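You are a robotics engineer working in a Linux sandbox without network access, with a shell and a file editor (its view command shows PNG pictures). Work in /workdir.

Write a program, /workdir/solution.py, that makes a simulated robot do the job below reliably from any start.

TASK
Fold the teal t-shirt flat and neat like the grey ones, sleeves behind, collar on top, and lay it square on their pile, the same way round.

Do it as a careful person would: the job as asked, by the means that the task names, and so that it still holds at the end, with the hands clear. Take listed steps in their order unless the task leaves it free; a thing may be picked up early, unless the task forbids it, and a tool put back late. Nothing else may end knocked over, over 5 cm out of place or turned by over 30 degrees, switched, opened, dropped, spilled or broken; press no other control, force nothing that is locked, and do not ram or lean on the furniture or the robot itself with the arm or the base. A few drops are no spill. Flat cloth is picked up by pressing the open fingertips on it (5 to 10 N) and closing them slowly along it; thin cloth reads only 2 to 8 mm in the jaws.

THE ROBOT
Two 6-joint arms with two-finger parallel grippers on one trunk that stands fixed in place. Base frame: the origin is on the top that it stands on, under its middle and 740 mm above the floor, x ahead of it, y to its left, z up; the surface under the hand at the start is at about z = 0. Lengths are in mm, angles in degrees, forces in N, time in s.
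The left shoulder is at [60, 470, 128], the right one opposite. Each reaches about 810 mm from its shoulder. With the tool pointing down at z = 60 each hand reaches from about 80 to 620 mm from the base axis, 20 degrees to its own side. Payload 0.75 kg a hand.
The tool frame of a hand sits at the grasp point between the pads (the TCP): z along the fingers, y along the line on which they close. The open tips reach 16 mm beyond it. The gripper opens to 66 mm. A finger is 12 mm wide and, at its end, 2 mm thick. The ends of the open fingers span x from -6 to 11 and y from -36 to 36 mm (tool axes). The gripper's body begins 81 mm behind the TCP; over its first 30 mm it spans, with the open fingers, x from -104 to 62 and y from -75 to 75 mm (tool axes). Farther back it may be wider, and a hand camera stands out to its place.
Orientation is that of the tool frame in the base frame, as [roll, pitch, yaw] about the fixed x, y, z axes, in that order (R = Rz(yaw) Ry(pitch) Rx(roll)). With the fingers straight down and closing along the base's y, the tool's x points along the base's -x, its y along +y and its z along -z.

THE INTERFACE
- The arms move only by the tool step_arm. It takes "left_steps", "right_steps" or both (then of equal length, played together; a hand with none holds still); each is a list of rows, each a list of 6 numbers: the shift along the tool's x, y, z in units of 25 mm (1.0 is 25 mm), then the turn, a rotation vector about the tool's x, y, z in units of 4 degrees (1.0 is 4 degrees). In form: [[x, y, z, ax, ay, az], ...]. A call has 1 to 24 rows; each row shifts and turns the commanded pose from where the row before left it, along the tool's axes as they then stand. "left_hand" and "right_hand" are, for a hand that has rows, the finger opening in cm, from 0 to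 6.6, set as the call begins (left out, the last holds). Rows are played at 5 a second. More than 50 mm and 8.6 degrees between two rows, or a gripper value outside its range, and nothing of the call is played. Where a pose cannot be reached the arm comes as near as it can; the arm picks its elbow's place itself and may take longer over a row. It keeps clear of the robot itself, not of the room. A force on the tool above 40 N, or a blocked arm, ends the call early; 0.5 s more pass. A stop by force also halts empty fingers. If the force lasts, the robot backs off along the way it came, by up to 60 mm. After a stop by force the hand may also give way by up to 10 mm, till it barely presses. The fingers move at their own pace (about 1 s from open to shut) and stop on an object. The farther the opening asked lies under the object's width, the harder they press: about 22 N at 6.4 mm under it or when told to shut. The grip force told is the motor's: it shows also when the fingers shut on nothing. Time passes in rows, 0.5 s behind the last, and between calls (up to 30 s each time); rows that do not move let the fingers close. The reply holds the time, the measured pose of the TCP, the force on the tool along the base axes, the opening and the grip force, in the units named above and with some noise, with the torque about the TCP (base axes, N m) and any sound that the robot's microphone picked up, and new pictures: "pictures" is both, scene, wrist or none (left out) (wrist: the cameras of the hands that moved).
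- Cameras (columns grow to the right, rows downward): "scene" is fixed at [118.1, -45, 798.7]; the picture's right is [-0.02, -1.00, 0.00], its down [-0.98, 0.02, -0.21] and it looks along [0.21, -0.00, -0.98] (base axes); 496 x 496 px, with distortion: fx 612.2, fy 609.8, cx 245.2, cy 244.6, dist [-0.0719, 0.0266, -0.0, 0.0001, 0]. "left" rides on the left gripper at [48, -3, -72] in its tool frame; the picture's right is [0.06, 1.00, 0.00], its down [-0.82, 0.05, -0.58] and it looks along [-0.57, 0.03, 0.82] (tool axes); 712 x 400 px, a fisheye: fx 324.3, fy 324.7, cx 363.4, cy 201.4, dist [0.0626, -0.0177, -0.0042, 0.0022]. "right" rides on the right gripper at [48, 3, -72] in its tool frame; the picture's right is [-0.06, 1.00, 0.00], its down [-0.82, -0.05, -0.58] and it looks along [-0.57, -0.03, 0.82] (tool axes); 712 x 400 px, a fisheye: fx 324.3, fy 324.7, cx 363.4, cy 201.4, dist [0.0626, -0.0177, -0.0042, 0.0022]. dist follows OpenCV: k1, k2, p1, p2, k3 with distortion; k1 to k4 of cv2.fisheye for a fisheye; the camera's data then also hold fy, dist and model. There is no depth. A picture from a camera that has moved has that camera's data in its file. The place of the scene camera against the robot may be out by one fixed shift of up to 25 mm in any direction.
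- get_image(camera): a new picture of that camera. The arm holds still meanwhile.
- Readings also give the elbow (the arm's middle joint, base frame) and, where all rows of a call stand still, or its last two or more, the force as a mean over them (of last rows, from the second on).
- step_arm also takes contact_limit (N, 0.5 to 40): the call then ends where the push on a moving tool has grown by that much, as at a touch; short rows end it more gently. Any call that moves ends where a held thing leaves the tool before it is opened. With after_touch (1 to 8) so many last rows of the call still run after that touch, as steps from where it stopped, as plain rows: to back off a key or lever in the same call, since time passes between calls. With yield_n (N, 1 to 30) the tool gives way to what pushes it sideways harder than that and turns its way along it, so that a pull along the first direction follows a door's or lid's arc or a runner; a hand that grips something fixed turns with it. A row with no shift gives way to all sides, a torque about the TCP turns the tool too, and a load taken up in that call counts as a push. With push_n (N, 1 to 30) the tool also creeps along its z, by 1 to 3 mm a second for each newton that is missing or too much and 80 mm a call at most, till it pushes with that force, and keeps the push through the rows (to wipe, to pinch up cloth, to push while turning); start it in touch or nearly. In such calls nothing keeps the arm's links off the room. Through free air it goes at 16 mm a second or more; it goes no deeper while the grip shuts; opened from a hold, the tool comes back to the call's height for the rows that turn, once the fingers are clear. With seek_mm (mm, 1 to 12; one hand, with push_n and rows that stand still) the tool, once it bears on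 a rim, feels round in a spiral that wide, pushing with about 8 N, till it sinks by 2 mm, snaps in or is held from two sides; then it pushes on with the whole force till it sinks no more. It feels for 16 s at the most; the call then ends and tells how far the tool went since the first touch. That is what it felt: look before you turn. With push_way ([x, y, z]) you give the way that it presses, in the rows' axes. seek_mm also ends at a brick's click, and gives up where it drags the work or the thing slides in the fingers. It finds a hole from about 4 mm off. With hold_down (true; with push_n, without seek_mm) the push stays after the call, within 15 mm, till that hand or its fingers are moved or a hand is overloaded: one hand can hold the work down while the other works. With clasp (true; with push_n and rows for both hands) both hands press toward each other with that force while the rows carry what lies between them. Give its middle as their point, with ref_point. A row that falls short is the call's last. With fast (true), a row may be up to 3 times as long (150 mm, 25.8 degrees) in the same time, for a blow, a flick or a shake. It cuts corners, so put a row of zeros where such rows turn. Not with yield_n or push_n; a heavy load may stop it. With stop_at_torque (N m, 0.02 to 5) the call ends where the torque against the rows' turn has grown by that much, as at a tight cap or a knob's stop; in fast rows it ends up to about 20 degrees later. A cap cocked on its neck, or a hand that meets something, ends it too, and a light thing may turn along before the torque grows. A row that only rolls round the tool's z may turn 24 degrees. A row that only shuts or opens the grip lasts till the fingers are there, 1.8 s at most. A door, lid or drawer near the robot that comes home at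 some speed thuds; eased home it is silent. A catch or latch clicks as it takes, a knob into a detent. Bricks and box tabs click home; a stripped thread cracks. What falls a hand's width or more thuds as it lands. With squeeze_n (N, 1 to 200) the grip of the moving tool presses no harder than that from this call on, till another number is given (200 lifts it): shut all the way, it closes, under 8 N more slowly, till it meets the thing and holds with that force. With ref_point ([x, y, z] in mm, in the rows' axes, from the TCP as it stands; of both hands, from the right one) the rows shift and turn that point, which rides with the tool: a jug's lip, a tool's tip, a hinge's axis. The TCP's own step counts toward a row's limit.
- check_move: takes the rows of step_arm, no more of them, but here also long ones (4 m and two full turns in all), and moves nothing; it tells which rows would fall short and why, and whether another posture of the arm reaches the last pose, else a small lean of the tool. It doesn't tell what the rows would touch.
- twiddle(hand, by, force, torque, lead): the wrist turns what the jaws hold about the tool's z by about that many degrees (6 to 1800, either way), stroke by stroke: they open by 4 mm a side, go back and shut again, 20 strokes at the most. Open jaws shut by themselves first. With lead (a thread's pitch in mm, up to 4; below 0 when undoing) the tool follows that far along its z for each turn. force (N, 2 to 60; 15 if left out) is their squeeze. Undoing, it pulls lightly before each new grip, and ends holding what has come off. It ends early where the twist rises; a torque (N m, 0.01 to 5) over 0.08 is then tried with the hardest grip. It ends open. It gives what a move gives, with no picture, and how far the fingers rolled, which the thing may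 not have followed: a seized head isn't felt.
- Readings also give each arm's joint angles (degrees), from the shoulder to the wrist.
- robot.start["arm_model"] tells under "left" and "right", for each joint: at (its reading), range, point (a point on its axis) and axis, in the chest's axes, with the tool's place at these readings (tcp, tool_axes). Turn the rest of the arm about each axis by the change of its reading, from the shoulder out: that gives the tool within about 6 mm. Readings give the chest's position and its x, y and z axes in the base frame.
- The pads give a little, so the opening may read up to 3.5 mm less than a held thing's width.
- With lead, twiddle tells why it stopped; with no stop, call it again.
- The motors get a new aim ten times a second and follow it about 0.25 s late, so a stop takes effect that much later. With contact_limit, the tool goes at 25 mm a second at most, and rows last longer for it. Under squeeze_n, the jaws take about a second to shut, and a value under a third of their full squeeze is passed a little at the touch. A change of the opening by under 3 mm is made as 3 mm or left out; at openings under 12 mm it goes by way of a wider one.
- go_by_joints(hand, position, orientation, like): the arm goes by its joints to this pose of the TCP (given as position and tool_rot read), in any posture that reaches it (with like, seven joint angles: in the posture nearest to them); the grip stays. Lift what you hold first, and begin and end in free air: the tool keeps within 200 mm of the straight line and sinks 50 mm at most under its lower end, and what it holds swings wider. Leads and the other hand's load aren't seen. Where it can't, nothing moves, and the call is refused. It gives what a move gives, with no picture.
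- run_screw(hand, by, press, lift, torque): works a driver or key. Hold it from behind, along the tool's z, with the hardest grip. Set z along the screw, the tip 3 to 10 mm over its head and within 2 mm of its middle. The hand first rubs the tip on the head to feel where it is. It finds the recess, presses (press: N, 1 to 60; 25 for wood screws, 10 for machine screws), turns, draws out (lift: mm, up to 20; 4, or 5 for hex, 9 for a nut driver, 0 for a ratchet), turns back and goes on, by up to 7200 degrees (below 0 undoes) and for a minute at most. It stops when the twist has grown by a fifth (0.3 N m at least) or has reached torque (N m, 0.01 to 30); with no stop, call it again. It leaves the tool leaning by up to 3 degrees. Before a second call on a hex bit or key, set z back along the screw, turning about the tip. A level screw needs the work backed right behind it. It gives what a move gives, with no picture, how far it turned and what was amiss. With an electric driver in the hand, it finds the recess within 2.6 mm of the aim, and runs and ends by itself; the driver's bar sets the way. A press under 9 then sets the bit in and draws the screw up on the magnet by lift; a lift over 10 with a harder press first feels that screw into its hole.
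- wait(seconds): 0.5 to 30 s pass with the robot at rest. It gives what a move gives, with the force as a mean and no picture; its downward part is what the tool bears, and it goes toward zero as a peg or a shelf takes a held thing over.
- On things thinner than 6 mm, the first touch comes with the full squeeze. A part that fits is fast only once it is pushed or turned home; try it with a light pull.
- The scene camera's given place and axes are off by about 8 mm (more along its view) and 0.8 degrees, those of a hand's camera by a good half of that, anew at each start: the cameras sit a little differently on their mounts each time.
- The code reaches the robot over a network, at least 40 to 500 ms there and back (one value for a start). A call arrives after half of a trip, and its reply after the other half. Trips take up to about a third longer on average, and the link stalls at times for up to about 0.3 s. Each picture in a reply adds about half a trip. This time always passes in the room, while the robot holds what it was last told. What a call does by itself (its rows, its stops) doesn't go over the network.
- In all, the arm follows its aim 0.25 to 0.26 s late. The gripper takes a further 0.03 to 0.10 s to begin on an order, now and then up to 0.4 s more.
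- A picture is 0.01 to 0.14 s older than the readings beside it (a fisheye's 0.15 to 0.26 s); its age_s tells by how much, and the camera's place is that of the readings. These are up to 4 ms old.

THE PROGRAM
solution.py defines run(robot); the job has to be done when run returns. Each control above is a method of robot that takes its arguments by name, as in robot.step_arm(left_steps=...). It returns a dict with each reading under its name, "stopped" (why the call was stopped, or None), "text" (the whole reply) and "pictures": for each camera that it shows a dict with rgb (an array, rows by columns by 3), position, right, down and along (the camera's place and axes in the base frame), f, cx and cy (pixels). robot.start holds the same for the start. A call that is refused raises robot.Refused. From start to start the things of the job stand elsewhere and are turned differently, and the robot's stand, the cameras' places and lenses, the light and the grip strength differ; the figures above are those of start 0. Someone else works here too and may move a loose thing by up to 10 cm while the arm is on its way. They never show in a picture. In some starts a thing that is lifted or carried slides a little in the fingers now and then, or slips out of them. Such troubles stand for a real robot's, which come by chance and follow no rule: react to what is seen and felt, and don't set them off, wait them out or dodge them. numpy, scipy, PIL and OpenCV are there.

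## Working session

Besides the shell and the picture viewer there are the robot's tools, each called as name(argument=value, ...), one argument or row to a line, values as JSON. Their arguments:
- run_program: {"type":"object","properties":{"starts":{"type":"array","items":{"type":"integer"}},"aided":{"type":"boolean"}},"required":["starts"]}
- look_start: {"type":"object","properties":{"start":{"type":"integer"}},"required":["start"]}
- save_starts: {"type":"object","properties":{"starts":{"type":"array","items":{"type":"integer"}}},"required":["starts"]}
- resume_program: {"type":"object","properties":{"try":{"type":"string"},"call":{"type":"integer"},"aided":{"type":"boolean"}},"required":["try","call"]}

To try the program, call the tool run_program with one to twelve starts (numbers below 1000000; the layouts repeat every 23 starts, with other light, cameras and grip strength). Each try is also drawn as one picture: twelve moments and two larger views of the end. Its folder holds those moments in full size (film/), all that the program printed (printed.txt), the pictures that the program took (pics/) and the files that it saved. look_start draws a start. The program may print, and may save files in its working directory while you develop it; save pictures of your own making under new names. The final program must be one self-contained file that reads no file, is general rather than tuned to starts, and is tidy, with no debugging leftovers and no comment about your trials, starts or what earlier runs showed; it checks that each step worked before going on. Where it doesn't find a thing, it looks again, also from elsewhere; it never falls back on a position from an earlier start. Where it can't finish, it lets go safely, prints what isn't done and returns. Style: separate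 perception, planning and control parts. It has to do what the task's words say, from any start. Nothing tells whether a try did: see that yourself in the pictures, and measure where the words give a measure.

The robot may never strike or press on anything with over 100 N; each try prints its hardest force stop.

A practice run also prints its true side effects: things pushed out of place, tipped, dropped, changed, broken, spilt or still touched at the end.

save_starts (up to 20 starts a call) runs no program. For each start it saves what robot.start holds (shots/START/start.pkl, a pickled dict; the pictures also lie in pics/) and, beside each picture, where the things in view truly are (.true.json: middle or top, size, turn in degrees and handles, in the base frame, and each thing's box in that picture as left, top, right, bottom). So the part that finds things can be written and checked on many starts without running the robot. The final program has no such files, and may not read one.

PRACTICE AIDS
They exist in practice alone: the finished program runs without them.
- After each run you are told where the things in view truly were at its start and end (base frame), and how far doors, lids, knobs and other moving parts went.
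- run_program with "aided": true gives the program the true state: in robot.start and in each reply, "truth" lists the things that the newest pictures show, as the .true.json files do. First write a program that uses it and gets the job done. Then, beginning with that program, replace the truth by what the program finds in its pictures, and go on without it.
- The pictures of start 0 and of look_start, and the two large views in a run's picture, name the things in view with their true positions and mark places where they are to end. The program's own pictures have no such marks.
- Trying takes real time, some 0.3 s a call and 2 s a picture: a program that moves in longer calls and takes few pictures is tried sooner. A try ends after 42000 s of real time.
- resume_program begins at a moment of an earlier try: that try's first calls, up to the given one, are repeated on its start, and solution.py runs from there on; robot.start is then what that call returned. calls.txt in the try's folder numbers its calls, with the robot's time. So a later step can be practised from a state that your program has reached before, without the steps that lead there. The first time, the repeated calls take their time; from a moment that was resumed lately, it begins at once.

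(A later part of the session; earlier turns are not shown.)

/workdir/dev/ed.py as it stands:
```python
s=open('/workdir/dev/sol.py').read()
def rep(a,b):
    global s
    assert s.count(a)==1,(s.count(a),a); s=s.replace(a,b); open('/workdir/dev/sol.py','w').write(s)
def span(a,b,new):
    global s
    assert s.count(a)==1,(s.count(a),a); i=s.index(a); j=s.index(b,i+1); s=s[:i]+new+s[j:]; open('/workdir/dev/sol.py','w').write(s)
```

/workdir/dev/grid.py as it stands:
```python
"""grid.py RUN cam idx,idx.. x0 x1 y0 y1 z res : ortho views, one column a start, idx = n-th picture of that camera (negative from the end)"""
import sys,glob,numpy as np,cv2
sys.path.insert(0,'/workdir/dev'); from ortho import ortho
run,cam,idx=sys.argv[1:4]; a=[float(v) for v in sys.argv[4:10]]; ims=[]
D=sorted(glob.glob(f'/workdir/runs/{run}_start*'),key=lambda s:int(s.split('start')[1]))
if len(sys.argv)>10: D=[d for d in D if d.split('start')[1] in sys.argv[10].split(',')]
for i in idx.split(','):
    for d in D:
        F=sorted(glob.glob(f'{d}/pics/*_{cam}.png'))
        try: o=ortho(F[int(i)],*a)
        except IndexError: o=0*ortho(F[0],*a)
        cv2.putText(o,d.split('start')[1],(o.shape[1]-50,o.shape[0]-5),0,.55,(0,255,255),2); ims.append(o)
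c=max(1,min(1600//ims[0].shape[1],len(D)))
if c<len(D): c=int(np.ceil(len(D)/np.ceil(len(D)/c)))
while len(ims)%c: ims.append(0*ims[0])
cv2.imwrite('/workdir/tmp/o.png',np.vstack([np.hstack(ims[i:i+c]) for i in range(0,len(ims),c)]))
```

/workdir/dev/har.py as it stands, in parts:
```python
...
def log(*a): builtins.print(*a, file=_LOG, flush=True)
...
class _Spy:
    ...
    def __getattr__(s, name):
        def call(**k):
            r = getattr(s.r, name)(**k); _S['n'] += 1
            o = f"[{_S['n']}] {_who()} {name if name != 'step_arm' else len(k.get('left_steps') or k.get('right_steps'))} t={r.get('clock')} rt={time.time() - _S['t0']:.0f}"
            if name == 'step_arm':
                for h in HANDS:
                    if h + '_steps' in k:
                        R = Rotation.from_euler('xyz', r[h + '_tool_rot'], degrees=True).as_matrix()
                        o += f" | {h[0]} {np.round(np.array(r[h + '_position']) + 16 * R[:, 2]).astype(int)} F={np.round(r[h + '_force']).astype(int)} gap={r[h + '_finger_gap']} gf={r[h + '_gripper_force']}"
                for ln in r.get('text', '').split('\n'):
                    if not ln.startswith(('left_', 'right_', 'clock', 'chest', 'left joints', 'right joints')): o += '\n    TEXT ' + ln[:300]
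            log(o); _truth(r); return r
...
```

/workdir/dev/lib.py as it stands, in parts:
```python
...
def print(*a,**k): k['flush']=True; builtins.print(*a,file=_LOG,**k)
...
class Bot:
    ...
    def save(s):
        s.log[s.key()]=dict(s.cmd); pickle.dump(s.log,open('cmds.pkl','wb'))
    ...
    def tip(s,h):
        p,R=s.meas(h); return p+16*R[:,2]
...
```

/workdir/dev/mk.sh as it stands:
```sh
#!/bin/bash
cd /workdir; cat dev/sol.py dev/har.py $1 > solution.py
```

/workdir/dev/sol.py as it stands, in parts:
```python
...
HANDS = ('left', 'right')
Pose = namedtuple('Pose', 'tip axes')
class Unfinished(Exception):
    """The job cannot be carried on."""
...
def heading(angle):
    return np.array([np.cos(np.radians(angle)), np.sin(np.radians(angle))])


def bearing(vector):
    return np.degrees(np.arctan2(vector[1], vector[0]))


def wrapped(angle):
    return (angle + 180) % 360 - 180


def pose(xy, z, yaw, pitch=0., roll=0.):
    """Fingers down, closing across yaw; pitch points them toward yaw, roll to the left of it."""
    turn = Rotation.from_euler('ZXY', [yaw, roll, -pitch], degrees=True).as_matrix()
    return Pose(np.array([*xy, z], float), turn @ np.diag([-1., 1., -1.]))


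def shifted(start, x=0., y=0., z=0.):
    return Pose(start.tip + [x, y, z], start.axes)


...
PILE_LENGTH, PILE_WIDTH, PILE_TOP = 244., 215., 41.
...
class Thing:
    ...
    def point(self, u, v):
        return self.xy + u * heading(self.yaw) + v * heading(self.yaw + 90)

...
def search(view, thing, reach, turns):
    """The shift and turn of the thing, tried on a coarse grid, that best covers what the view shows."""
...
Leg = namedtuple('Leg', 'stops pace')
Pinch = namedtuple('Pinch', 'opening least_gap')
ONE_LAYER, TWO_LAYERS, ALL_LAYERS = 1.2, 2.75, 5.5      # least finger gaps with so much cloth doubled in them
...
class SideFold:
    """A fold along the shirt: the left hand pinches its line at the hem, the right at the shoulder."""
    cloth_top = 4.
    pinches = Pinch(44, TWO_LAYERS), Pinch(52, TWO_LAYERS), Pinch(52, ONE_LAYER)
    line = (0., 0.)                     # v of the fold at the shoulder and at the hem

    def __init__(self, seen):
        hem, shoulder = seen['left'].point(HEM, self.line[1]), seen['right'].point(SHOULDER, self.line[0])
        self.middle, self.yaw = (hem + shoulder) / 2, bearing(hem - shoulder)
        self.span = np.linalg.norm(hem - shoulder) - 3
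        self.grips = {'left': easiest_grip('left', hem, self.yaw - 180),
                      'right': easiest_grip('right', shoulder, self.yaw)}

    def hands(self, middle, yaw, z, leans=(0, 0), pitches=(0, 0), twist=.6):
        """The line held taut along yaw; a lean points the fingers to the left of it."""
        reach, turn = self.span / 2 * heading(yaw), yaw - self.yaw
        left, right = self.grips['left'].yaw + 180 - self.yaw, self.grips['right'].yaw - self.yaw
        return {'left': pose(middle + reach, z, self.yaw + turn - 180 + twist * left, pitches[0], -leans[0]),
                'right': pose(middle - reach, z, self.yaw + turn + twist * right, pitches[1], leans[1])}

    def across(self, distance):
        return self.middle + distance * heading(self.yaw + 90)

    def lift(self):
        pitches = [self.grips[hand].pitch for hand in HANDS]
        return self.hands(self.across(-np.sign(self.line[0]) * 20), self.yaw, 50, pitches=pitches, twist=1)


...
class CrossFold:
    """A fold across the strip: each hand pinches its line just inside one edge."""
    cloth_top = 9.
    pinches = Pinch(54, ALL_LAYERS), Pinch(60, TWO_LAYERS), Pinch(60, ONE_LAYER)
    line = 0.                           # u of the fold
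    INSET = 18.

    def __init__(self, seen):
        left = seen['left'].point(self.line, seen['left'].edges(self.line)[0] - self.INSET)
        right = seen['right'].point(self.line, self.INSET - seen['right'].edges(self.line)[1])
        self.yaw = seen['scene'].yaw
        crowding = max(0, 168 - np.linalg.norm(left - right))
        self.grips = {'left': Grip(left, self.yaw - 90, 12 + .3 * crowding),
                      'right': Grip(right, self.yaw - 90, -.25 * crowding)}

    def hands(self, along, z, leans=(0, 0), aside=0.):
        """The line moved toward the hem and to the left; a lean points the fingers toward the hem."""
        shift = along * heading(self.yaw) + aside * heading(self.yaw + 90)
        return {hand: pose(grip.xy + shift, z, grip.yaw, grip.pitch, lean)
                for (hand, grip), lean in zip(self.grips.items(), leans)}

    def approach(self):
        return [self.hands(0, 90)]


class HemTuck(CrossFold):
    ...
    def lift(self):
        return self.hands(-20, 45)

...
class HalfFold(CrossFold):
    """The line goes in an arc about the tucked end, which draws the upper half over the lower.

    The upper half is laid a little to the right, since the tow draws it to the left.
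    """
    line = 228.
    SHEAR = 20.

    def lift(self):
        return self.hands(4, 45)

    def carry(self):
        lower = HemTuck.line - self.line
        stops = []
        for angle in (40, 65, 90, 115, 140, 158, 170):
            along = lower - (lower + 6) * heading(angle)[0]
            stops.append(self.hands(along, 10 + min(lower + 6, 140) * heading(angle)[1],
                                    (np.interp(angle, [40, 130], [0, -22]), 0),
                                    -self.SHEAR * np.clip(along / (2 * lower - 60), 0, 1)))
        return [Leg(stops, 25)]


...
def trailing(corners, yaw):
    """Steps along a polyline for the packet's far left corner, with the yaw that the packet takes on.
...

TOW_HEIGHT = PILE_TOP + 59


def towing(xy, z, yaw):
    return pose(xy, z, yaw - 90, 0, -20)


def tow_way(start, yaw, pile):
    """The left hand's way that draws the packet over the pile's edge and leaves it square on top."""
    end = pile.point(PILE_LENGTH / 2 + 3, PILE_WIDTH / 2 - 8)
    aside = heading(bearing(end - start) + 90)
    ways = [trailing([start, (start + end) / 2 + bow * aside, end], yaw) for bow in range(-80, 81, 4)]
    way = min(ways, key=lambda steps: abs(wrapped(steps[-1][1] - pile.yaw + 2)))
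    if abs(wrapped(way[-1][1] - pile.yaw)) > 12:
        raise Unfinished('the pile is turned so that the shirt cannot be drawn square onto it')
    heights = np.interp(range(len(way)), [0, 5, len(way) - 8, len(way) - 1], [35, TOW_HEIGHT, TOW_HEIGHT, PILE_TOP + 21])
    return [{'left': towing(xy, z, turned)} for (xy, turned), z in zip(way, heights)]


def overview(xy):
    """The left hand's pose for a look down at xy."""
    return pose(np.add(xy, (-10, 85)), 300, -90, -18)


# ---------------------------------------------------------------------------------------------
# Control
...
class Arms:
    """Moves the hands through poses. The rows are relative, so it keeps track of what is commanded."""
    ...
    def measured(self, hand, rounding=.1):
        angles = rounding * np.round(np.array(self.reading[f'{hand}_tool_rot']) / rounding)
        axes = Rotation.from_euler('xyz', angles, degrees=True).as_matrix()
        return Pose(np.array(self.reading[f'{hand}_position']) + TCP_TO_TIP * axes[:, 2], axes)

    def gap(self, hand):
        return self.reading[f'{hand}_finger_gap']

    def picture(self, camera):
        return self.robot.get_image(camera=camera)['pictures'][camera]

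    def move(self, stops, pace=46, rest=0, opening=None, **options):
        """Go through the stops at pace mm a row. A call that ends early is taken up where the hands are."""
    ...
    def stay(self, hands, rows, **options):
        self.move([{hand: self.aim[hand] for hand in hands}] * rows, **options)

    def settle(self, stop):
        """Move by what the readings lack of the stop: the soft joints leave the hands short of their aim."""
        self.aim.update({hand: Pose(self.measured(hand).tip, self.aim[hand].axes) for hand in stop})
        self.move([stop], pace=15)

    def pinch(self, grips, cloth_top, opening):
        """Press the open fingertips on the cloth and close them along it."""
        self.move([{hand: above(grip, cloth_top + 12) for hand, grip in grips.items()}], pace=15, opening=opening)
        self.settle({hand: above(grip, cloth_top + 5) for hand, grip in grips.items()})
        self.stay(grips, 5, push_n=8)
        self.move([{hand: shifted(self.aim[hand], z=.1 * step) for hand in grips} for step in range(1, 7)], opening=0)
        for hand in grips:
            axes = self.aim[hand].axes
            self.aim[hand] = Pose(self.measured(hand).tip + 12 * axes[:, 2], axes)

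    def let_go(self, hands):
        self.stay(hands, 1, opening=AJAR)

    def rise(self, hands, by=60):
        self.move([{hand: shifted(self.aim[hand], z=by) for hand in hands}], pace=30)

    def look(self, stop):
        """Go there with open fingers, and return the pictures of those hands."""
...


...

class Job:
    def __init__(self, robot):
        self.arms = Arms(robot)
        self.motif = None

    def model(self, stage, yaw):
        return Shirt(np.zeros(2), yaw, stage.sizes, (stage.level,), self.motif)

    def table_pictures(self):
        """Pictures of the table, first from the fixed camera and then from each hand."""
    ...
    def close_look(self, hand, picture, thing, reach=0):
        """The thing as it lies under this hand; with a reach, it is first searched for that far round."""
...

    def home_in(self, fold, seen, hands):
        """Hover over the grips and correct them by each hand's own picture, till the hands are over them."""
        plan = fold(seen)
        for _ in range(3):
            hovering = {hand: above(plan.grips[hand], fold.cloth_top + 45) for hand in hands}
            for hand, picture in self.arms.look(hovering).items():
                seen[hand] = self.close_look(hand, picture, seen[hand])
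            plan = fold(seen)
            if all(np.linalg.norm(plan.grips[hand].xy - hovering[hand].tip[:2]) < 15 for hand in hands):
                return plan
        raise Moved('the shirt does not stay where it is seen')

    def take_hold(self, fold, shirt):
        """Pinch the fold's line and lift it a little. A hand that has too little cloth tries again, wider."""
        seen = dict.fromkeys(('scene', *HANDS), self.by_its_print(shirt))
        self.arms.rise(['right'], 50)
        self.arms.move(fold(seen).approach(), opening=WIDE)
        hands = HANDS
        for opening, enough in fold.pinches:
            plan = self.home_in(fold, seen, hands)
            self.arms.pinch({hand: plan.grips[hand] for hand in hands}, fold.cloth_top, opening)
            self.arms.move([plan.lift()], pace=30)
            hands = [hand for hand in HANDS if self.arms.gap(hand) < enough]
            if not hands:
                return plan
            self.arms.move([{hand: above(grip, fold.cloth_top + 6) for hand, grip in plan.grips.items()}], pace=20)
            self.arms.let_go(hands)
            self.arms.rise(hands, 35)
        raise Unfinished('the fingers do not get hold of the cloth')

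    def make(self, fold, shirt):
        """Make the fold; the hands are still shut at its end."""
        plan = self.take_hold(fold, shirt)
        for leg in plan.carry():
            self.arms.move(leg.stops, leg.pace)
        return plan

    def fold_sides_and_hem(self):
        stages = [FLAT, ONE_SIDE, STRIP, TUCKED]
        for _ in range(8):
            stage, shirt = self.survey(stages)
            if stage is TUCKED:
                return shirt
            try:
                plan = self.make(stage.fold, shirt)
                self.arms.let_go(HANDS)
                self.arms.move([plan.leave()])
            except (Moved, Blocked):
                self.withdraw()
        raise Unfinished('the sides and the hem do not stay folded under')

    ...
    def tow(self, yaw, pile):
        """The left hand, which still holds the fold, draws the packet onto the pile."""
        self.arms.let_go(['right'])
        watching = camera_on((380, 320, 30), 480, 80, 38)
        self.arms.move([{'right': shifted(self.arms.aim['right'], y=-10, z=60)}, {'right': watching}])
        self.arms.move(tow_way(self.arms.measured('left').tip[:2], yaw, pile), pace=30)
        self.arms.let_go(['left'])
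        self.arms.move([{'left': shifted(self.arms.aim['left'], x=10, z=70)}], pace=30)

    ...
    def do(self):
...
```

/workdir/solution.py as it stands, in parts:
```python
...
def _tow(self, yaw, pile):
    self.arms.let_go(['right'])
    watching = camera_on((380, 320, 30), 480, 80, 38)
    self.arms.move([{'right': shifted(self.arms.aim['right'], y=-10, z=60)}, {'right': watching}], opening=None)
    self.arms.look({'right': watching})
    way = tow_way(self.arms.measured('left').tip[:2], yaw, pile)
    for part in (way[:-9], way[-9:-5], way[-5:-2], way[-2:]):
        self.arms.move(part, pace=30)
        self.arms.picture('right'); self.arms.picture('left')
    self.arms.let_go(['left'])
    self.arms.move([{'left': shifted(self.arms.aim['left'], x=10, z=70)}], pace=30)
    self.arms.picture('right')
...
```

View /workdir/tmp/o.png

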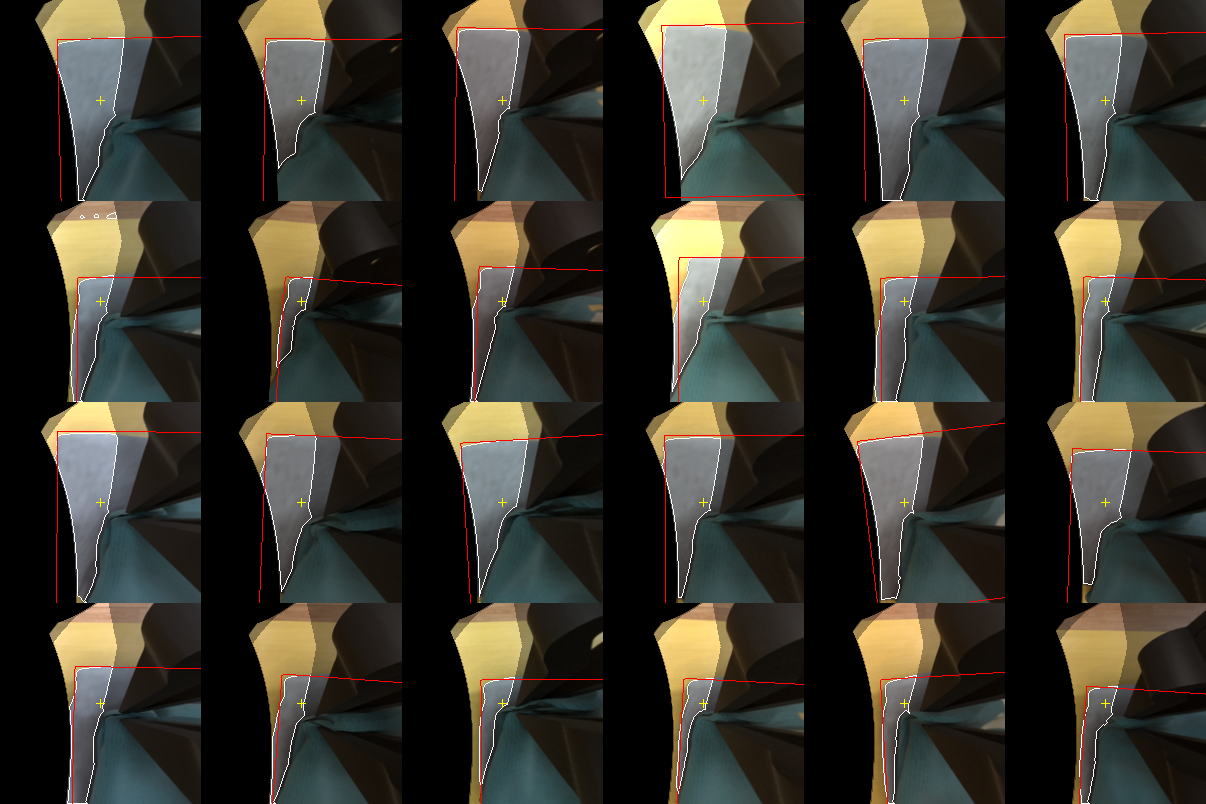

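```bash
cd /workdir; PYTHONPATH=dev python3 - <<'E'
from ed import *
rep("'opening least_gap')","'opening force least_gap')")
rep("Pinch(44, TWO_LAYERS), Pinch(52, TWO_LAYERS), Pinch(52, ONE_LAYER)","Pinch(44, 8, TWO_LAYERS), Pinch(52, 8, TWO_LAYERS), Pinch(52, 10, ONE_LAYER)")
rep("Pinch(54, ALL_LAYERS), Pinch(60, TWO_LAYERS), Pinch(60, ONE_LAYER)","Pinch(56, 8, ALL_LAYERS), Pinch(64, 10, ALL_LAYERS), Pinch(64, 10, ONE_LAYER)")
rep("SHEAR = 20.","SHEAR = 34.")
span("    def pinch(self, grips","    def let_go",'''    def pinch(self, grips, cloth_top, pinch):
        """Press the open fingertips on the cloth and close them along it."""
        self.move([{hand: above(grip, cloth_top + 12) for hand, grip in grips.items()}], pace=15, opening=pinch.opening)
        self.settle({hand: above(grip, cloth_top + 5) for hand, grip in grips.items()})
        self.stay(grips, 5, push_n=pinch.force)
        self.stroke(grips, 0)

    def stroke(self, hands, opening):
        """Move the pressed fingers along the cloth. The aim then lies deeper than they do."""
        self.move([{hand: shifted(self.aim[hand], z=.1 * step) for hand in hands} for step in range(1, 7)], opening=opening)
        for hand in hands:
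            axes = self.aim[hand].axes
            self.aim[hand] = Pose(self.measured(hand).tip + 12 * axes[:, 2], axes)

''')
span("        hands = HANDS\n        for opening, enough","    def make(",'''        plan, hands = self.home_in(fold, seen), HANDS
        for pinch in fold.pinches:
            self.arms.pinch({hand: plan.grips[hand] for hand in hands}, fold.cloth_top, pinch)
            hands = [hand for hand in hands if self.arms.gap(hand) < pinch.least_gap]
            if not hands:
                self.carry([plan.lift()], 30)
                return plan
            self.arms.stroke(hands, pinch.opening)
            self.arms.rise(hands, 30)
        raise Lost('the fingers do not get hold of the cloth')

    def carry(self, stops, pace):
        self.arms.move(stops, pace)
        if any(self.arms.gap(hand) < ONE_LAYER for hand in stops[0]):
            raise Lost('the cloth slipped out of the fingers')

''')
rep("            self.arms.move(leg.stops, leg.pace)","            self.carry(*leg)")
rep("A hand that has too little cloth tries again, wider.","A hand with too little cloth spreads it and tries again.")
rep("def home_in(self, fold, seen, hands):","def home_in(self, fold, seen):")
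rep("hovering = {hand: above(plan.grips[hand], fold.cloth_top + 45) for hand in hands}","hovering = {hand: above(grip, fold.cloth_top + 45) for hand, grip in plan.grips.items()}")
rep("< 15 for hand in hands):","< 15 for hand in HANDS):")
rep('''class Job:
''','''class Lost(Unfinished):
    """A hand has no cloth in it."""


class Job:
''')
rep("except (Moved, Blocked):","except (Moved, Lost, Blocked):")
span("TOW_HEIGHT = PILE_TOP + 59","def overview(xy)",'''def towing(xy, z, yaw):
    return pose(xy, z, yaw - 90, 0, -20)


def tow_end(pile):
    """Where the pinched corner of the packet belongs."""
    return pile.point(PILE_LENGTH / 2 - 2, PILE_WIDTH / 2 - 7)


def tow_way(start, yaw, pile):
    """The left hand's poses that draw the packet over the pile's edge and leave it square on top."""
    end, high = tow_end(pile), PILE_TOP + 56
    aside = heading(bearing(end - start) + 90)
    ways = [trailing([start, (start + end) / 2 + bow * aside, end], yaw) for bow in range(-80, 81, 4)]
    way = min(ways, key=lambda steps: abs(wrapped(steps[-1][1] - pile.yaw - 1)))
    if abs(wrapped(way[-1][1] - pile.yaw)) > 12:
        raise Unfinished('the pile is turned so that the shirt cannot be drawn square onto it')
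    heights = np.interp(range(len(way)), [0, 5, len(way) - 5, len(way) - 1], [35, high, high, PILE_TOP + 21])
    return [towing(xy, z, turned) for (xy, turned), z in zip(way, heights)]


''')
span("        self.arms.move(tow_way(","        self.arms.let_go(['left'])",'''        way = tow_way(self.arms.measured('left').tip[:2], yaw, pile)
        self.carry([{'left': step} for step in way[:-2]], 30)
        shift = tow_end(self.close_look('left', self.arms.picture('left'), pile, 36)) - tow_end(pile)
        self.carry([{'left': shifted(way[-1], *shift)}], 20)
''')
E
python3 - <<'E'
s=open('/workdir/dev/har.py').read()
s=s.replace("""gf={r[h + '_gripper_force']}\"""","""gf={r[h + '_gripper_force']} sl={np.degrees(R[2, 1]):.1f} M={np.array(r[h + '_moment']) @ R[:, 0]:.2f}\"""")
open('/workdir/dev/har.py','w').write(s)
E
cat > dev/x1.py <<'E'


_pinch = Arms.pinch; _rng = np.random.default_rng()
def _test_pinch(self, grips, cloth_top, pinch):
    global above
    if pinch is CrossFold.pinches[0]:
        plain = above
        for k in range(3):
            p = Pinch(int(_rng.choice([52, 64])), int(_rng.choice([4, 8, 13])), 0); roll = int(_rng.choice([-4, 0, 4]))
            above = lambda grip, z: pose(grip.xy, z, grip.yaw, grip.pitch, roll)
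            _pinch(self, grips, cloth_top, p); above = plain
            log('PINCHTEST', k, p.opening, p.force, roll, self.gap('left'), self.gap('right'))
            self.stroke(grips, p.opening); self.rise(grips, 30)
        self.look({hand: above(grip, cloth_top + 45) for hand, grip in grips.items()})
    _pinch(self, grips, cloth_top, pinch)
Arms.pinch = _test_pinch
E
dev/mk.sh dev/x1.py; S=22 MISS=.1 python3 dev/fake.py | grep -v "true uv\|WARN" | cut -c1-170 | tail -14; : > tmp/queue.txt
```

```text
[135] tow/let_go 1 t=175.6 rt=22 | r [336 222  46] F=[0 0 0] gap=26.0 gf=0.1 sl=39.1 M=-0.02
[136] tow 13 t=178.8 rt=22 | r [328  20 268] F=[0 0 0] gap=26.0 gf=0.1 sl=-3.3 M=0.05
[137] tow/carry 24 t=184.2 rt=22 | l [450 534 108] F=[1 0 0] gap=6.6 gf=0.0 sl=-19.6 M=0.02
[138] tow/carry 4 t=185.6 rt=22 | l [512 582  91] F=[1 0 0] gap=6.6 gf=0.0 sl=-19.6 M=0.02
[139] tow/picture get_image t=185.6 rt=22
    FIT 37 Pile xy=[426. 507.] yaw=-0.3 sizes=[] spill=0 lack=0 area=9752 mis=0.000
    NEAR left tip at uv=[85. 76.] expected [86. 77.]
[140] tow/carry 3 t=186.8 rt=22 | l [543 607  73] F=[1 0 0] gap=6.6 gf=0.0 sl=-16.4 M=0.02
[141] tow/let_go 1 t=187.6 rt=22 | l [543 607  73] F=[1 0 0] gap=26.0 gf=0.0 sl=-16.4 M=0.02
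[142] tow 3 t=188.8 rt=22 | l [553 607 143] F=[1 0 0] gap=26.0 gf=0.0 sl=-2.5 M=0.02
[143] inspect/look 7 t=190.8 rt=22 | l [403 577 311] F=[1 0 0] gap=66.0 gf=0.0 sl=-0.0 M=0.02
[144] look/picture get_image t=190.8 rt=23
    FIT 38 Shirt xy=[304. 496.] yaw=-1.0 sizes=[109, 98, 99, 74, 235] spill=0 lack=0 area=40522 mis=0.000
The shirt is folded and lies on the pile.
```

run_program(
  starts=[126,127,128,129,130,131,132,133,134,135,136,137],
  aided=true,
)

```text
start 126: the program ran to its end; ended at 387 s after 213 calls; force stops 0; side effects: none; picture: runs/046_start126/film.png
truly, at the start (base frame, mm): teal t-shirt middle [319.0, -80.0, 2.0], its own corners (two of the hem, then the upper outer ends) [[572.0, -271.0, 2.0], [585.0, 93.0, 3.0], [202.0, 199.0, 3.0], [183.0, -350.0, 3.0]], the middle of its top edge [95.0, -72.0, 2.0], 100% lying open; folded grey t-shirt middle [430.0, 408.0, 31.0], turned 91.0 degrees; folded grey t-shirt middle [422.0, 403.0, 10.0], turned 89.0 degrees
truly, at the end (base frame, mm): teal t-shirt middle [462.0, 393.0, 54.0], its own corners (two of the hem, then the upper outer ends) [[418.0, 369.0, 52.0], [376.0, 410.0, 62.0], [413.0, 366.0, 57.0], [401.0, 433.0, 69.0]], the middle of its top edge [357.0, 378.0, 58.0], 26% lying open; folded grey t-shirt middle [430.0, 408.0, 31.0], turned 91.0 degrees; folded grey t-shirt middle [422.0, 403.0, 10.0], turned 89.0 degrees
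The shirt is folded and lies on the pile.

start 127: the program ran to its end; ended at 259 s after 137 calls; force stops 0; side effects: none; picture: runs/046_start127/film.png
truly, at the start (base frame, mm): teal t-shirt middle [334.0, -126.0, 2.0], its own corners (two of the hem, then the upper outer ends) [[613.0, -277.0, 2.0], [571.0, 85.0, 3.0], [177.0, 132.0, 3.0], [240.0, -413.0, 3.0]], the middle of its top edge [111.0, -152.0, 2.0], 100% lying open; folded grey t-shirt middle [430.0, 358.0, 31.0], turned 91.0 degrees; folded grey t-shirt middle [422.0, 353.0, 10.0], turned 89.0 degrees
truly, at the end (base frame, mm): teal t-shirt middle [447.0, 348.0, 55.0], its own corners (two of the hem, then the upper outer ends) [[375.0, 296.0, 54.0], [322.0, 390.0, 52.0], [413.0, 320.0, 47.0], [390.0, 386.0, 53.0]], the middle of its top edge [337.0, 360.0, 56.0], 28% lying open; folded grey t-shirt middle [431.0, 359.0, 31.0], turned 91.0 degrees; folded grey t-shirt middle [422.0, 353.0, 10.0], turned 89.0 degrees
The shirt is folded and lies on the pile.

start 128: the program ran to its end; ended at 306 s after 147 calls; force stops 0; side effects: none; picture: runs/046_start128/film.png
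truly, at the start (base frame, mm): teal t-shirt middle [319.0, -33.0, 2.0], its own corners (two of the hem, then the upper outer ends) [[577.0, -217.0, 2.0], [580.0, 148.0, 3.0], [194.0, 242.0, 3.0], [190.0, -306.0, 3.0]], the middle of its top edge [95.0, -31.0, 2.0], 100% lying open; folded grey t-shirt middle [430.0, 408.0, 31.0], turned 91.0 degrees; folded grey t-shirt middle [422.0, 403.0, 10.0], turned 89.0 degrees
truly, at the end (base frame, mm): teal t-shirt middle [439.0, 410.0, 57.0], its own corners (two of the hem, then the upper outer ends) [[412.0, 393.0, 49.0], [368.0, 433.0, 51.0], [387.0, 401.0, 55.0], [386.0, 450.0, 66.0]], the middle of its top edge [327.0, 416.0, 49.0], 28% lying open; folded grey t-shirt middle [438.0, 415.0, 31.0], turned 90.0 degrees; folded grey t-shirt middle [423.0, 405.0, 10.0], turned 89.0 degrees
The shirt is folded and lies on the pile.

start 129: the program ran to its end; ended at 244 s after 129 calls; force stops 0; side effects: none; picture: runs/046_start129/film.png
truly, at the start (base frame, mm): teal t-shirt middle [342.0, -54.0, 2.0], its own corners (two of the hem, then the upper outer ends) [[622.0, -204.0, 2.0], [578.0, 158.0, 3.0], [183.0, 203.0, 2.0], [249.0, -342.0, 3.0]], the middle of its top edge [120.0, -81.0, 2.0], 100% lying open; folded grey t-shirt middle [430.0, 358.0, 31.0], turned 91.0 degrees; folded grey t-shirt middle [422.0, 353.0, 10.0], turned 89.0 degrees
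truly, at the end (base frame, mm): teal t-shirt middle [452.0, 365.0, 53.0], its own corners (two of the hem, then the upper outer ends) [[376.0, 333.0, 51.0], [350.0, 417.0, 62.0], [410.0, 338.0, 48.0], [401.0, 394.0, 57.0]], the middle of its top edge [341.0, 377.0, 59.0], 28% lying open; folded grey t-shirt middle [430.0, 358.0, 31.0], turned 91.0 degrees; folded grey t-shirt middle [422.0, 353.0, 10.0], turned 89.0 degrees
The shirt is folded and lies on the pile.

start 130: the program ran to its end; ended at 293 s after 147 calls; force stops 0; side effects: none; picture: runs/046_start130/film.png
truly, at the start (base frame, mm): teal t-shirt middle [295.0, -73.0, 2.0], its own corners (two of the hem, then the upper outer ends) [[590.0, -190.0, 2.0], [506.0, 164.0, 3.0], [108.0, 164.0, 3.0], [235.0, -369.0, 3.0]], the middle of its top edge [77.0, -125.0, 2.0], 100% lying open; folded grey t-shirt middle [430.0, 408.0, 31.0], turned 91.0 degrees; folded grey t-shirt middle [422.0, 403.0, 10.0], turned 89.0 degrees
truly, at the end (base frame, mm): teal t-shirt middle [447.0, 416.0, 55.0], its own corners (two of the hem, then the upper outer ends) [[406.0, 415.0, 57.0], [332.0, 463.0, 52.0], [397.0, 386.0, 58.0], [392.0, 460.0, 56.0]], the middle of its top edge [333.0, 418.0, 49.0], 26% lying open; folded grey t-shirt middle [436.0, 413.0, 31.0], turned 90.0 degrees; folded grey t-shirt middle [422.0, 404.0, 10.0], turned 88.0 degrees
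The shirt is folded and lies on the pile.

start 131: the program ran to its end; ended at 352 s after 160 calls; force stops 0; side effects: none; picture: runs/046_start131/film.png
truly, at the start (base frame, mm): teal t-shirt middle [336.0, -10.0, 2.0], its own corners (two of the hem, then the upper outer ends) [[602.0, -184.0, 2.0], [589.0, 180.0, 3.0], [200.0, 260.0, 3.0], [218.0, -289.0, 3.0]], the middle of its top edge [112.0, -18.0, 2.0], 100% lying open; folded grey t-shirt middle [430.0, 458.0, 31.0], turned 91.0 degrees; folded grey t-shirt middle [422.0, 453.0, 10.0], turned 89.0 degrees
truly, at the end (base frame, mm): teal t-shirt middle [449.0, 441.0, 53.0], its own corners (two of the hem, then the upper outer ends) [[390.0, 425.0, 50.0], [383.0, 479.0, 57.0], [408.0, 409.0, 52.0], [399.0, 479.0, 61.0]], the middle of its top edge [332.0, 432.0, 56.0], 28% lying open; folded grey t-shirt middle [430.0, 458.0, 31.0], turned 91.0 degrees; folded grey t-shirt middle [422.0, 453.0, 10.0], turned 89.0 degrees
The shirt is folded and lies on the pile.

start 132: the program ran to its end; ended at 269 s after 145 calls; force stops 0; side effects: none; picture: runs/046_start132/film.png
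truly, at the start (base frame, mm): teal t-shirt middle [304.0, -27.0, 2.0], its own corners (two of the hem, then the upper outer ends) [[555.0, -220.0, 2.0], [571.0, 144.0, 3.0], [189.0, 253.0, 3.0], [165.0, -295.0, 3.0]], the middle of its top edge [80.0, -17.0, 2.0], 100% lying open; folded grey t-shirt middle [430.0, 458.0, 31.0], turned 91.0 degrees; folded grey t-shirt middle [422.0, 453.0, 10.0], turned 89.0 degrees
truly, at the end (base frame, mm): teal t-shirt middle [437.0, 468.0, 56.0], its own corners (two of the hem, then the upper outer ends) [[376.0, 463.0, 59.0], [320.0, 483.0, 52.0], [392.0, 430.0, 55.0], [397.0, 522.0, 56.0]], the middle of its top edge [327.0, 478.0, 53.0], 25% lying open; folded grey t-shirt middle [431.0, 458.0, 31.0], turned 91.0 degrees; folded grey t-shirt middle [422.0, 453.0, 10.0], turned 89.0 degrees
The shirt is folded and lies on the pile.

start 133: the program ran to its end; ended at 287 s after 135 calls; force stops 0; side effects: none; picture: runs/046_start133/film.png
truly, at the start (base frame, mm): teal t-shirt middle [316.0, -45.0, 2.0], its own corners (two of the hem, then the upper outer ends) [[591.0, -203.0, 2.0], [558.0, 160.0, 3.0], [165.0, 217.0, 3.0], [215.0, -330.0, 3.0]], the middle of its top edge [93.0, -65.0, 2.0], 100% lying open; folded grey t-shirt middle [430.0, 408.0, 31.0], turned 91.0 degrees; folded grey t-shirt middle [422.0, 403.0, 10.0], turned 89.0 degrees
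truly, at the end (base frame, mm): teal t-shirt middle [452.0, 405.0, 55.0], its own corners (two of the hem, then the upper outer ends) [[423.0, 369.0, 55.0], [333.0, 404.0, 56.0], [424.0, 374.0, 48.0], [399.0, 437.0, 54.0]], the middle of its top edge [345.0, 409.0, 54.0], 27% lying open; folded grey t-shirt middle [430.0, 408.0, 31.0], turned 91.0 degrees; folded grey t-shirt middle [422.0, 403.0, 10.0], turned 89.0 degrees
The shirt is folded and lies on the pile.

start 134: the program ran to its end; ended at 310 s after 153 calls; force stops 0; side effects: none; picture: runs/046_start134/film.png
truly, at the start (base frame, mm): teal t-shirt middle [287.0, 52.0, 2.0], its own corners (two of the hem, then the upper outer ends) [[572.0, -88.0, 2.0], [515.0, 273.0, 3.0], [119.0, 302.0, 3.0], [205.0, -239.0, 3.0]], the middle of its top edge [66.0, 16.0, 2.0], 100% lying open; folded grey t-shirt middle [430.0, 508.0, 31.0], turned 91.0 degrees; folded grey t-shirt middle [422.0, 503.0, 10.0], turned 89.0 degrees
truly, at the end (base frame, mm): teal t-shirt middle [444.0, 502.0, 54.0], its own corners (two of the hem, then the upper outer ends) [[392.0, 502.0, 49.0], [355.0, 525.0, 52.0], [374.0, 495.0, 47.0], [383.0, 534.0, 55.0]], the middle of its top edge [314.0, 485.0, 43.0], 31% lying open; folded grey t-shirt middle [431.0, 508.0, 31.0], turned 91.0 degrees; folded grey t-shirt middle [422.0, 503.0, 10.0], turned 89.0 degrees
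The shirt is folded and lies on the pile.

start 135: the program ran to its end; ended at 272 s after 149 calls; force stops 0; side effects: none; picture: runs/046_start135/film.png
truly, at the start (base frame, mm): teal t-shirt middle [310.0, -43.0, 2.0], its own corners (two of the hem, then the upper outer ends) [[591.0, -191.0, 2.0], [544.0, 171.0, 3.0], [149.0, 213.0, 3.0], [220.0, -332.0, 3.0]], the middle of its top edge [88.0, -72.0, 2.0], 100% lying open; folded grey t-shirt middle [380.0, 408.0, 31.0], turned 91.0 degrees; folded grey t-shirt middle [372.0, 403.0, 10.0], turned 89.0 degrees
truly, at the end (base frame, mm): teal t-shirt middle [392.0, 390.0, 54.0], its own corners (two of the hem, then the upper outer ends) [[347.0, 339.0, 60.0], [272.0, 392.0, 52.0], [339.0, 370.0, 47.0], [353.0, 423.0, 55.0]], the middle of its top edge [284.0, 394.0, 52.0], 29% lying open; folded grey t-shirt middle [380.0, 408.0, 31.0], turned 91.0 degrees; folded grey t-shirt middle [372.0, 403.0, 10.0], turned 89.0 degrees
The shirt is folded and lies on the pile.

start 136: the program ran to its end; ended at 299 s after 147 calls; force stops 0; side effects: none; picture: runs/046_start136/film.png
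truly, at the start (base frame, mm): teal t-shirt middle [294.0, -77.0, 2.0], its own corners (two of the hem, then the upper outer ends) [[601.0, -155.0, 2.0], [471.0, 186.0, 3.0], [77.0, 134.0, 3.0], [273.0, -379.0, 3.0]], the middle of its top edge [84.0, -157.0, 2.0], 100% lying open; folded grey t-shirt middle [430.0, 408.0, 31.0], turned 91.0 degrees; folded grey t-shirt middle [422.0, 403.0, 10.0], turned 89.0 degrees
truly, at the end (base frame, mm): teal t-shirt middle [449.0, 399.0, 54.0], its own corners (two of the hem, then the upper outer ends) [[400.0, 376.0, 50.0], [322.0, 410.0, 53.0], [412.0, 352.0, 53.0], [406.0, 450.0, 55.0]], the middle of its top edge [338.0, 397.0, 59.0], 26% lying open; folded grey t-shirt middle [430.0, 408.0, 31.0], turned 91.0 degrees; folded grey t-shirt middle [422.0, 403.0, 10.0], turned 89.0 degrees
The shirt is folded and lies on the pile.

start 137: the program ran to its end; ended at 335 s after 154 calls; force stops 0; side effects: none; picture: runs/046_start137/film.png
truly, at the start (base frame, mm): teal t-shirt middle [294.0, 77.0, 2.0], its own corners (two of the hem, then the upper outer ends) [[582.0, -57.0, 2.0], [518.0, 302.0, 3.0], [121.0, 325.0, 3.0], [217.0, -215.0, 3.0]], the middle of its top edge [74.0, 38.0, 2.0], 100% lying open; folded grey t-shirt middle [430.0, 508.0, 31.0], turned 91.0 degrees; folded grey t-shirt middle [422.0, 503.0, 10.0], turned 89.0 degrees
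truly, at the end (base frame, mm): teal t-shirt middle [441.0, 501.0, 59.0], its own corners (two of the hem, then the upper outer ends) [[388.0, 509.0, 79.0], [325.0, 499.0, 51.0], [400.0, 494.0, 68.0], [392.0, 515.0, 81.0]], the middle of its top edge [325.0, 493.0, 57.0], 28% lying open; folded grey t-shirt middle [440.0, 516.0, 31.0], turned 90.0 degrees; folded grey t-shirt middle [424.0, 506.0, 10.0], turned 88.0 degrees
The shirt is folded and lies on the pile.
```

```bash
cd /workdir; python3 dev/ev.py 046; cat > dev/pt.py <<'E'
import glob,re,sys,numpy as np
D=[]
for d in sorted(glob.glob('/workdir/runs/046_*')):
    L=open(d+'/log.txt').read().split('\n'); calls=[]; n=0; o=''
    for l in L:
        if l.startswith('['): calls.append(l)
        if l.startswith('PINCHTEST'):
            k,op,f,roll,gl,gr=map(float,l.split()[1:])
            for h,g in enumerate((gl,gr)):
                get=lambda c:[float(v) for v in re.search(r'F=\[ *\S+ +\S+ +(\S+)\] gap=\S+ gf=\S+ sl=(\S+) M=(\S+)',c.split(' | ')[1+h]).groups()]
                a,b,c=get(calls[-3]),get(calls[-2]),get(calls[-1])
                D.append([int(d[-3:]),n//3,h,k,op,f,roll,b[0],b[1],b[2]-a[2],c[0],c[1],g])
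            n+=1; o+=f' {op:.0f}/{f:.0f}/{roll:+.0f}:{gl}/{gr}'+(' |' if k==2 else '')
        elif re.search(r'pinch/stroke',l) and 'PINCHTEST' not in ''.join(L[L.index(l):L.index(l)+3]): o+=' ['+'/'.join(re.findall(r'gap=(\S+)',l))+']'
    print(d[-3:],o)
D=np.array(D); g=np.minimum(D[:,-1],7)
for i,nm in ((1,'fold'),(2,'hand'),(3,'k'),(4,'open'),(5,'force'),(6,'roll')):
    print(nm,[(v,round(float((g[D[:,i]==v]>=5.5).mean()),2),round(float(g[D[:,i]==v].mean()),1),int((D[:,i]==v).sum())) for v in np.unique(D[:,i]).tolist()])
for i,nm in ((7,'Fz'),(8,'slope'),(9,'dM'),(10,'Fz2')):
    q=np.quantile(D[:,i],[0,.2,.4,.6,.8,1]); print(nm,[(round(float(a),2),round(float((g[(D[:,i]>=a)&(D[:,i]<=b)]>=5.5).mean()),2)) for a,b in zip(q,q[1:])])
np.save('/workdir/tmp/pt.npy',D)
E
python3 dev/pt.py; python3 dev/grid.py 046 left -1 250 620 200 640 55 1.15
```

```text
  126 y408 near -36 far  23 left -18 right  24  230x221 | v   89 -132   86  -93 | neckv -28 hd  6.8 drag   0   0  0° tip 120  88 z75 BAD 
  127 y358 near -11 far   7 left -23 right  24  240x215 | v   69 -131   83  -98 | neckv   2 hd -2.7 drag   1   1  0° tip 109  78 z85 ok  
  128 y408 near   1 far -10 left  19 right   0  235x234 | v  127 -107   98  -98 | neckv   1 hd -0.3 drag   8   7 -1° tip 120  92 z82 ok  
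  129 y358 near -21 far   6 left   9 right  -5  229x218 | v  117 -101  106  -89 | neckv  20 hd -3.1 drag   0   0  0° tip 113  93 z80 ok  
  130 y408 near  -7 far   1 left  -5 right  -8  238x201 | v  102  -99   95  -84 | neckv   5 hd  0.1 drag   6   5 -1° tip 112  94 z82 ok  
  131 y458 near -11 far  16 left -11 right  23  248x226 | v   92 -130   96  -90 | neckv -24 hd  6.9 drag   0   0  0° tip 110  92 z74 ok  
  132 y458 near  -4 far  -3 left  -8 right -19  236x187 | v   87  -88   98  -79 | neckv  21 hd -3.2 drag   1   0  0° tip 103  76 z82 BAD 
  133 y408 near -10 far   1 left  -5 right   3  235x212 | v   63 -110  101  -86 | neckv   2 hd  1.5 drag   0   0  0° tip 104  83 z85 ok  
  134 y508 near   7 far   2 left  10 right  18  254x243 | v  117 -126  100  -97 | neckv -20 hd  5.4 drag   1   0  0° tip 110  94 z81 BAD 
  135 y408 near -13 far  -1 left   2 right  14  228x232 | v  110 -122   82 -112 | neckv -12 hd -0.6 drag   0   0  0° tip 109  75 z81 ok  
  136 y408 near -10 far   2 left -13 right   5  236x206 | v   66 -112   93 -101 | neckv  -9 hd  1.6 drag   0   0  0° tip 105  89 z81 ok  
  137 y508 near   5 far -13 left  -3 right  25  236x237 | v  104 -133   93 -112 | neckv -23 hd  3.5 drag  10   8 -1° tip 117  92 z92 BAD 
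mean [ -9.   3.  -4.   9. 237. 220.  -5.   1.   2.   2. 111.  87.]
sd   [11. 10. 12. 15.  7. 16. 16.  3.  3.  3.  5.  7.]
126  [3.2/6.7] [3.8/4.6] 52/13/+0:6.1/5.2 64/4/-4:0.0/6.7 52/13/+0:2.3/4.6 | [0.0/8.4] [0.0] [0.0] 52/8/+4:2.6/7.8 52/4/+4:0.0/6.4 52/13/+0:3.2/6.1 | [1.4/7.8] [2.0] [2.0] 52/13/+0:3.8/7.0 64/8/-4:0.0/7.8 52/4/-4:0.0/4.9 | [2.3/6.7] [2.9] [2.9]
127  [4.1/3.4] [3.8/6.0] 52/4/-4:4.1/6.7 52/4/+4:4.6/1.9 52/4/-4:2.2/7.0 | [6.0/6.0] 64/13/-4:6.5/6.5 52/4/-4:0.0/1.9 64/13/+4:5.5/7.2 | [6.5/7.0]
128  [5.4/4.1] [3.2/6.8] 52/8/+0:5.4/4.5 64/13/+0:7.0/5.8 64/4/+0:0.0/4.1 | [7.0/5.4] [6.1] 52/4/-4:2.5/6.5 64/13/+4:4.7/7.4 64/4/+4:6.8/5.2 | [4.1/7.7] [4.7] [2.0]
129  [3.8/4.0] [4.6/4.4] 64/13/+0:7.4/7.2 64/4/-4:6.4/7.8 52/8/+0:8.0/7.0 | [6.4/6.6] 52/8/-4:0.0/8.2 52/13/-4:3.6/6.2 52/8/-4:1.8/2.2 | [6.2/6.0]
130  [4.9/4.9] [5.3/5.3] 52/8/+0:6.1/4.9 64/13/+0:4.9/6.5 52/13/-4:4.2/6.1 | [3.4/6.5] [3.0] [2.7] 52/4/+0:4.9/4.6 64/8/+0:7.2/5.7 64/8/+0:6.8/5.3 | [7.2/6.1]
131  [4.5/3.5] [4.5/7.0] 52/8/-4:6.2/6.0 52/4/-4:0.0/4.5 52/8/+4:3.0/2.5 | [2.0/7.2] [2.2] [3.8] 64/8/-4:0.0/6.0 52/8/+0:3.0/8.0 52/8/+4:2.5/7.5 | [2.0/7.5] [2.5] [2.8]
132  [4.3/5.8] [4.6/3.4] 64/13/+4:7.2/5.4 64/4/+4:6.1/2.2 52/13/+4:6.6/6.1 | [4.6/6.1] [6.1] 52/8/-4:0.0/6.3 64/8/-4:0.0/1.9 64/4/-4:0.0/1.8 | [6.0/6.5]
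133  [5.8/3.2] [7.1/4.4] 52/13/+4:3.7/6.1 64/13/+0:7.0/6.6 52/4/+0:7.0/2.2 | [6.1/7.0] 64/4/-4:6.6/5.4 64/8/-4:4.9/2.0 64/4/+0:7.8/2.0 | [7.7/7.7]
134  [5.0/3.3] [2.4/5.1] [0.0] [3.1] 64/8/+4:6.5/7.3 52/8/-4:5.0/4.3 64/4/+0:7.0/4.6 | [5.5/6.5] 52/4/+0:6.9/5.0 64/4/+4:7.3/3.0 64/4/+0:4.2/6.5 | [6.5/6.6]
135  [3.1/3.9] [4.9/4.2] 64/8/+4:6.2/0.5 52/8/-4:7.3/3.9 64/8/-4:7.0/6.0 | [6.5/6.0] 52/4/+0:4.7/6.5 64/8/+4:6.2/5.2 52/4/-4:0.0/6.8 | [3.9/7.0] [3.1] [3.6]
136  [7.3/3.8] [3.5/6.5] 52/4/-4:3.8/7.6 52/4/+0:4.1/0.0 52/4/-4:0.0/7.0 | [4.6/4.1] [2.7/7.8] [2.7] 64/13/+0:6.5/6.5 52/8/-4:3.0/6.2 52/13/+0:7.0/6.5 | [5.9/6.8]
137  [6.2/4.6] [3.5/4.3] 64/4/-4:4.3/6.2 52/8/-4:3.8/4.1 52/4/+4:3.5/3.8 | [4.3/5.4] [3.5/6.5] [4.6] 64/4/+0:7.6/4.3 64/8/-4:0.0/5.4 64/13/+0:4.1/4.3 | [3.8/3.5] [2.2/4.3] [1.9/3.8]
fold [(0.0, 0.49, 4.9, 72), (1.0, 0.46, 4.5, 72), (2.0, 0.33, 3.8, 6)]
hand [(0.0, 0.4, 4.2, 75), (1.0, 0.53, 5.2, 75)]
k [(0.0, 0.56, 5.3, 50), (1.0, 0.4, 4.3, 50), (2.0, 0.44, 4.5, 50)]
open [(52.0, 0.39, 4.4, 82), (64.0, 0.56, 5.0, 68)]
force [(4.0, 0.37, 4.2, 60), (8.0, 0.44, 4.5, 52), (13.0, 0.66, 5.7, 38)]
roll [(-4.0, 0.4, 4.0, 62), (0.0, 0.52, 5.3, 54), (4.0, 0.5, 4.9, 34)]
Fz [(0.0, 0.21), (1.0, 0.26), (3.0, 0.59), (9.0, 0.62), (13.0, 0.68)]
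slope [(-4.5, 0.48), (-3.7, 0.33), (-2.38, 0.42), (-0.1, 0.47), (3.22, 0.57)]
dM [(-0.73, 0.57), (-0.18, 0.42), (-0.05, 0.35), (0.04, 0.34), (0.2, 0.64)]
Fz2 [(0.0, 0.14), (1.0, 0.26), (3.0, 0.5), (7.0, 0.78), (10.0, 0.66)]
```

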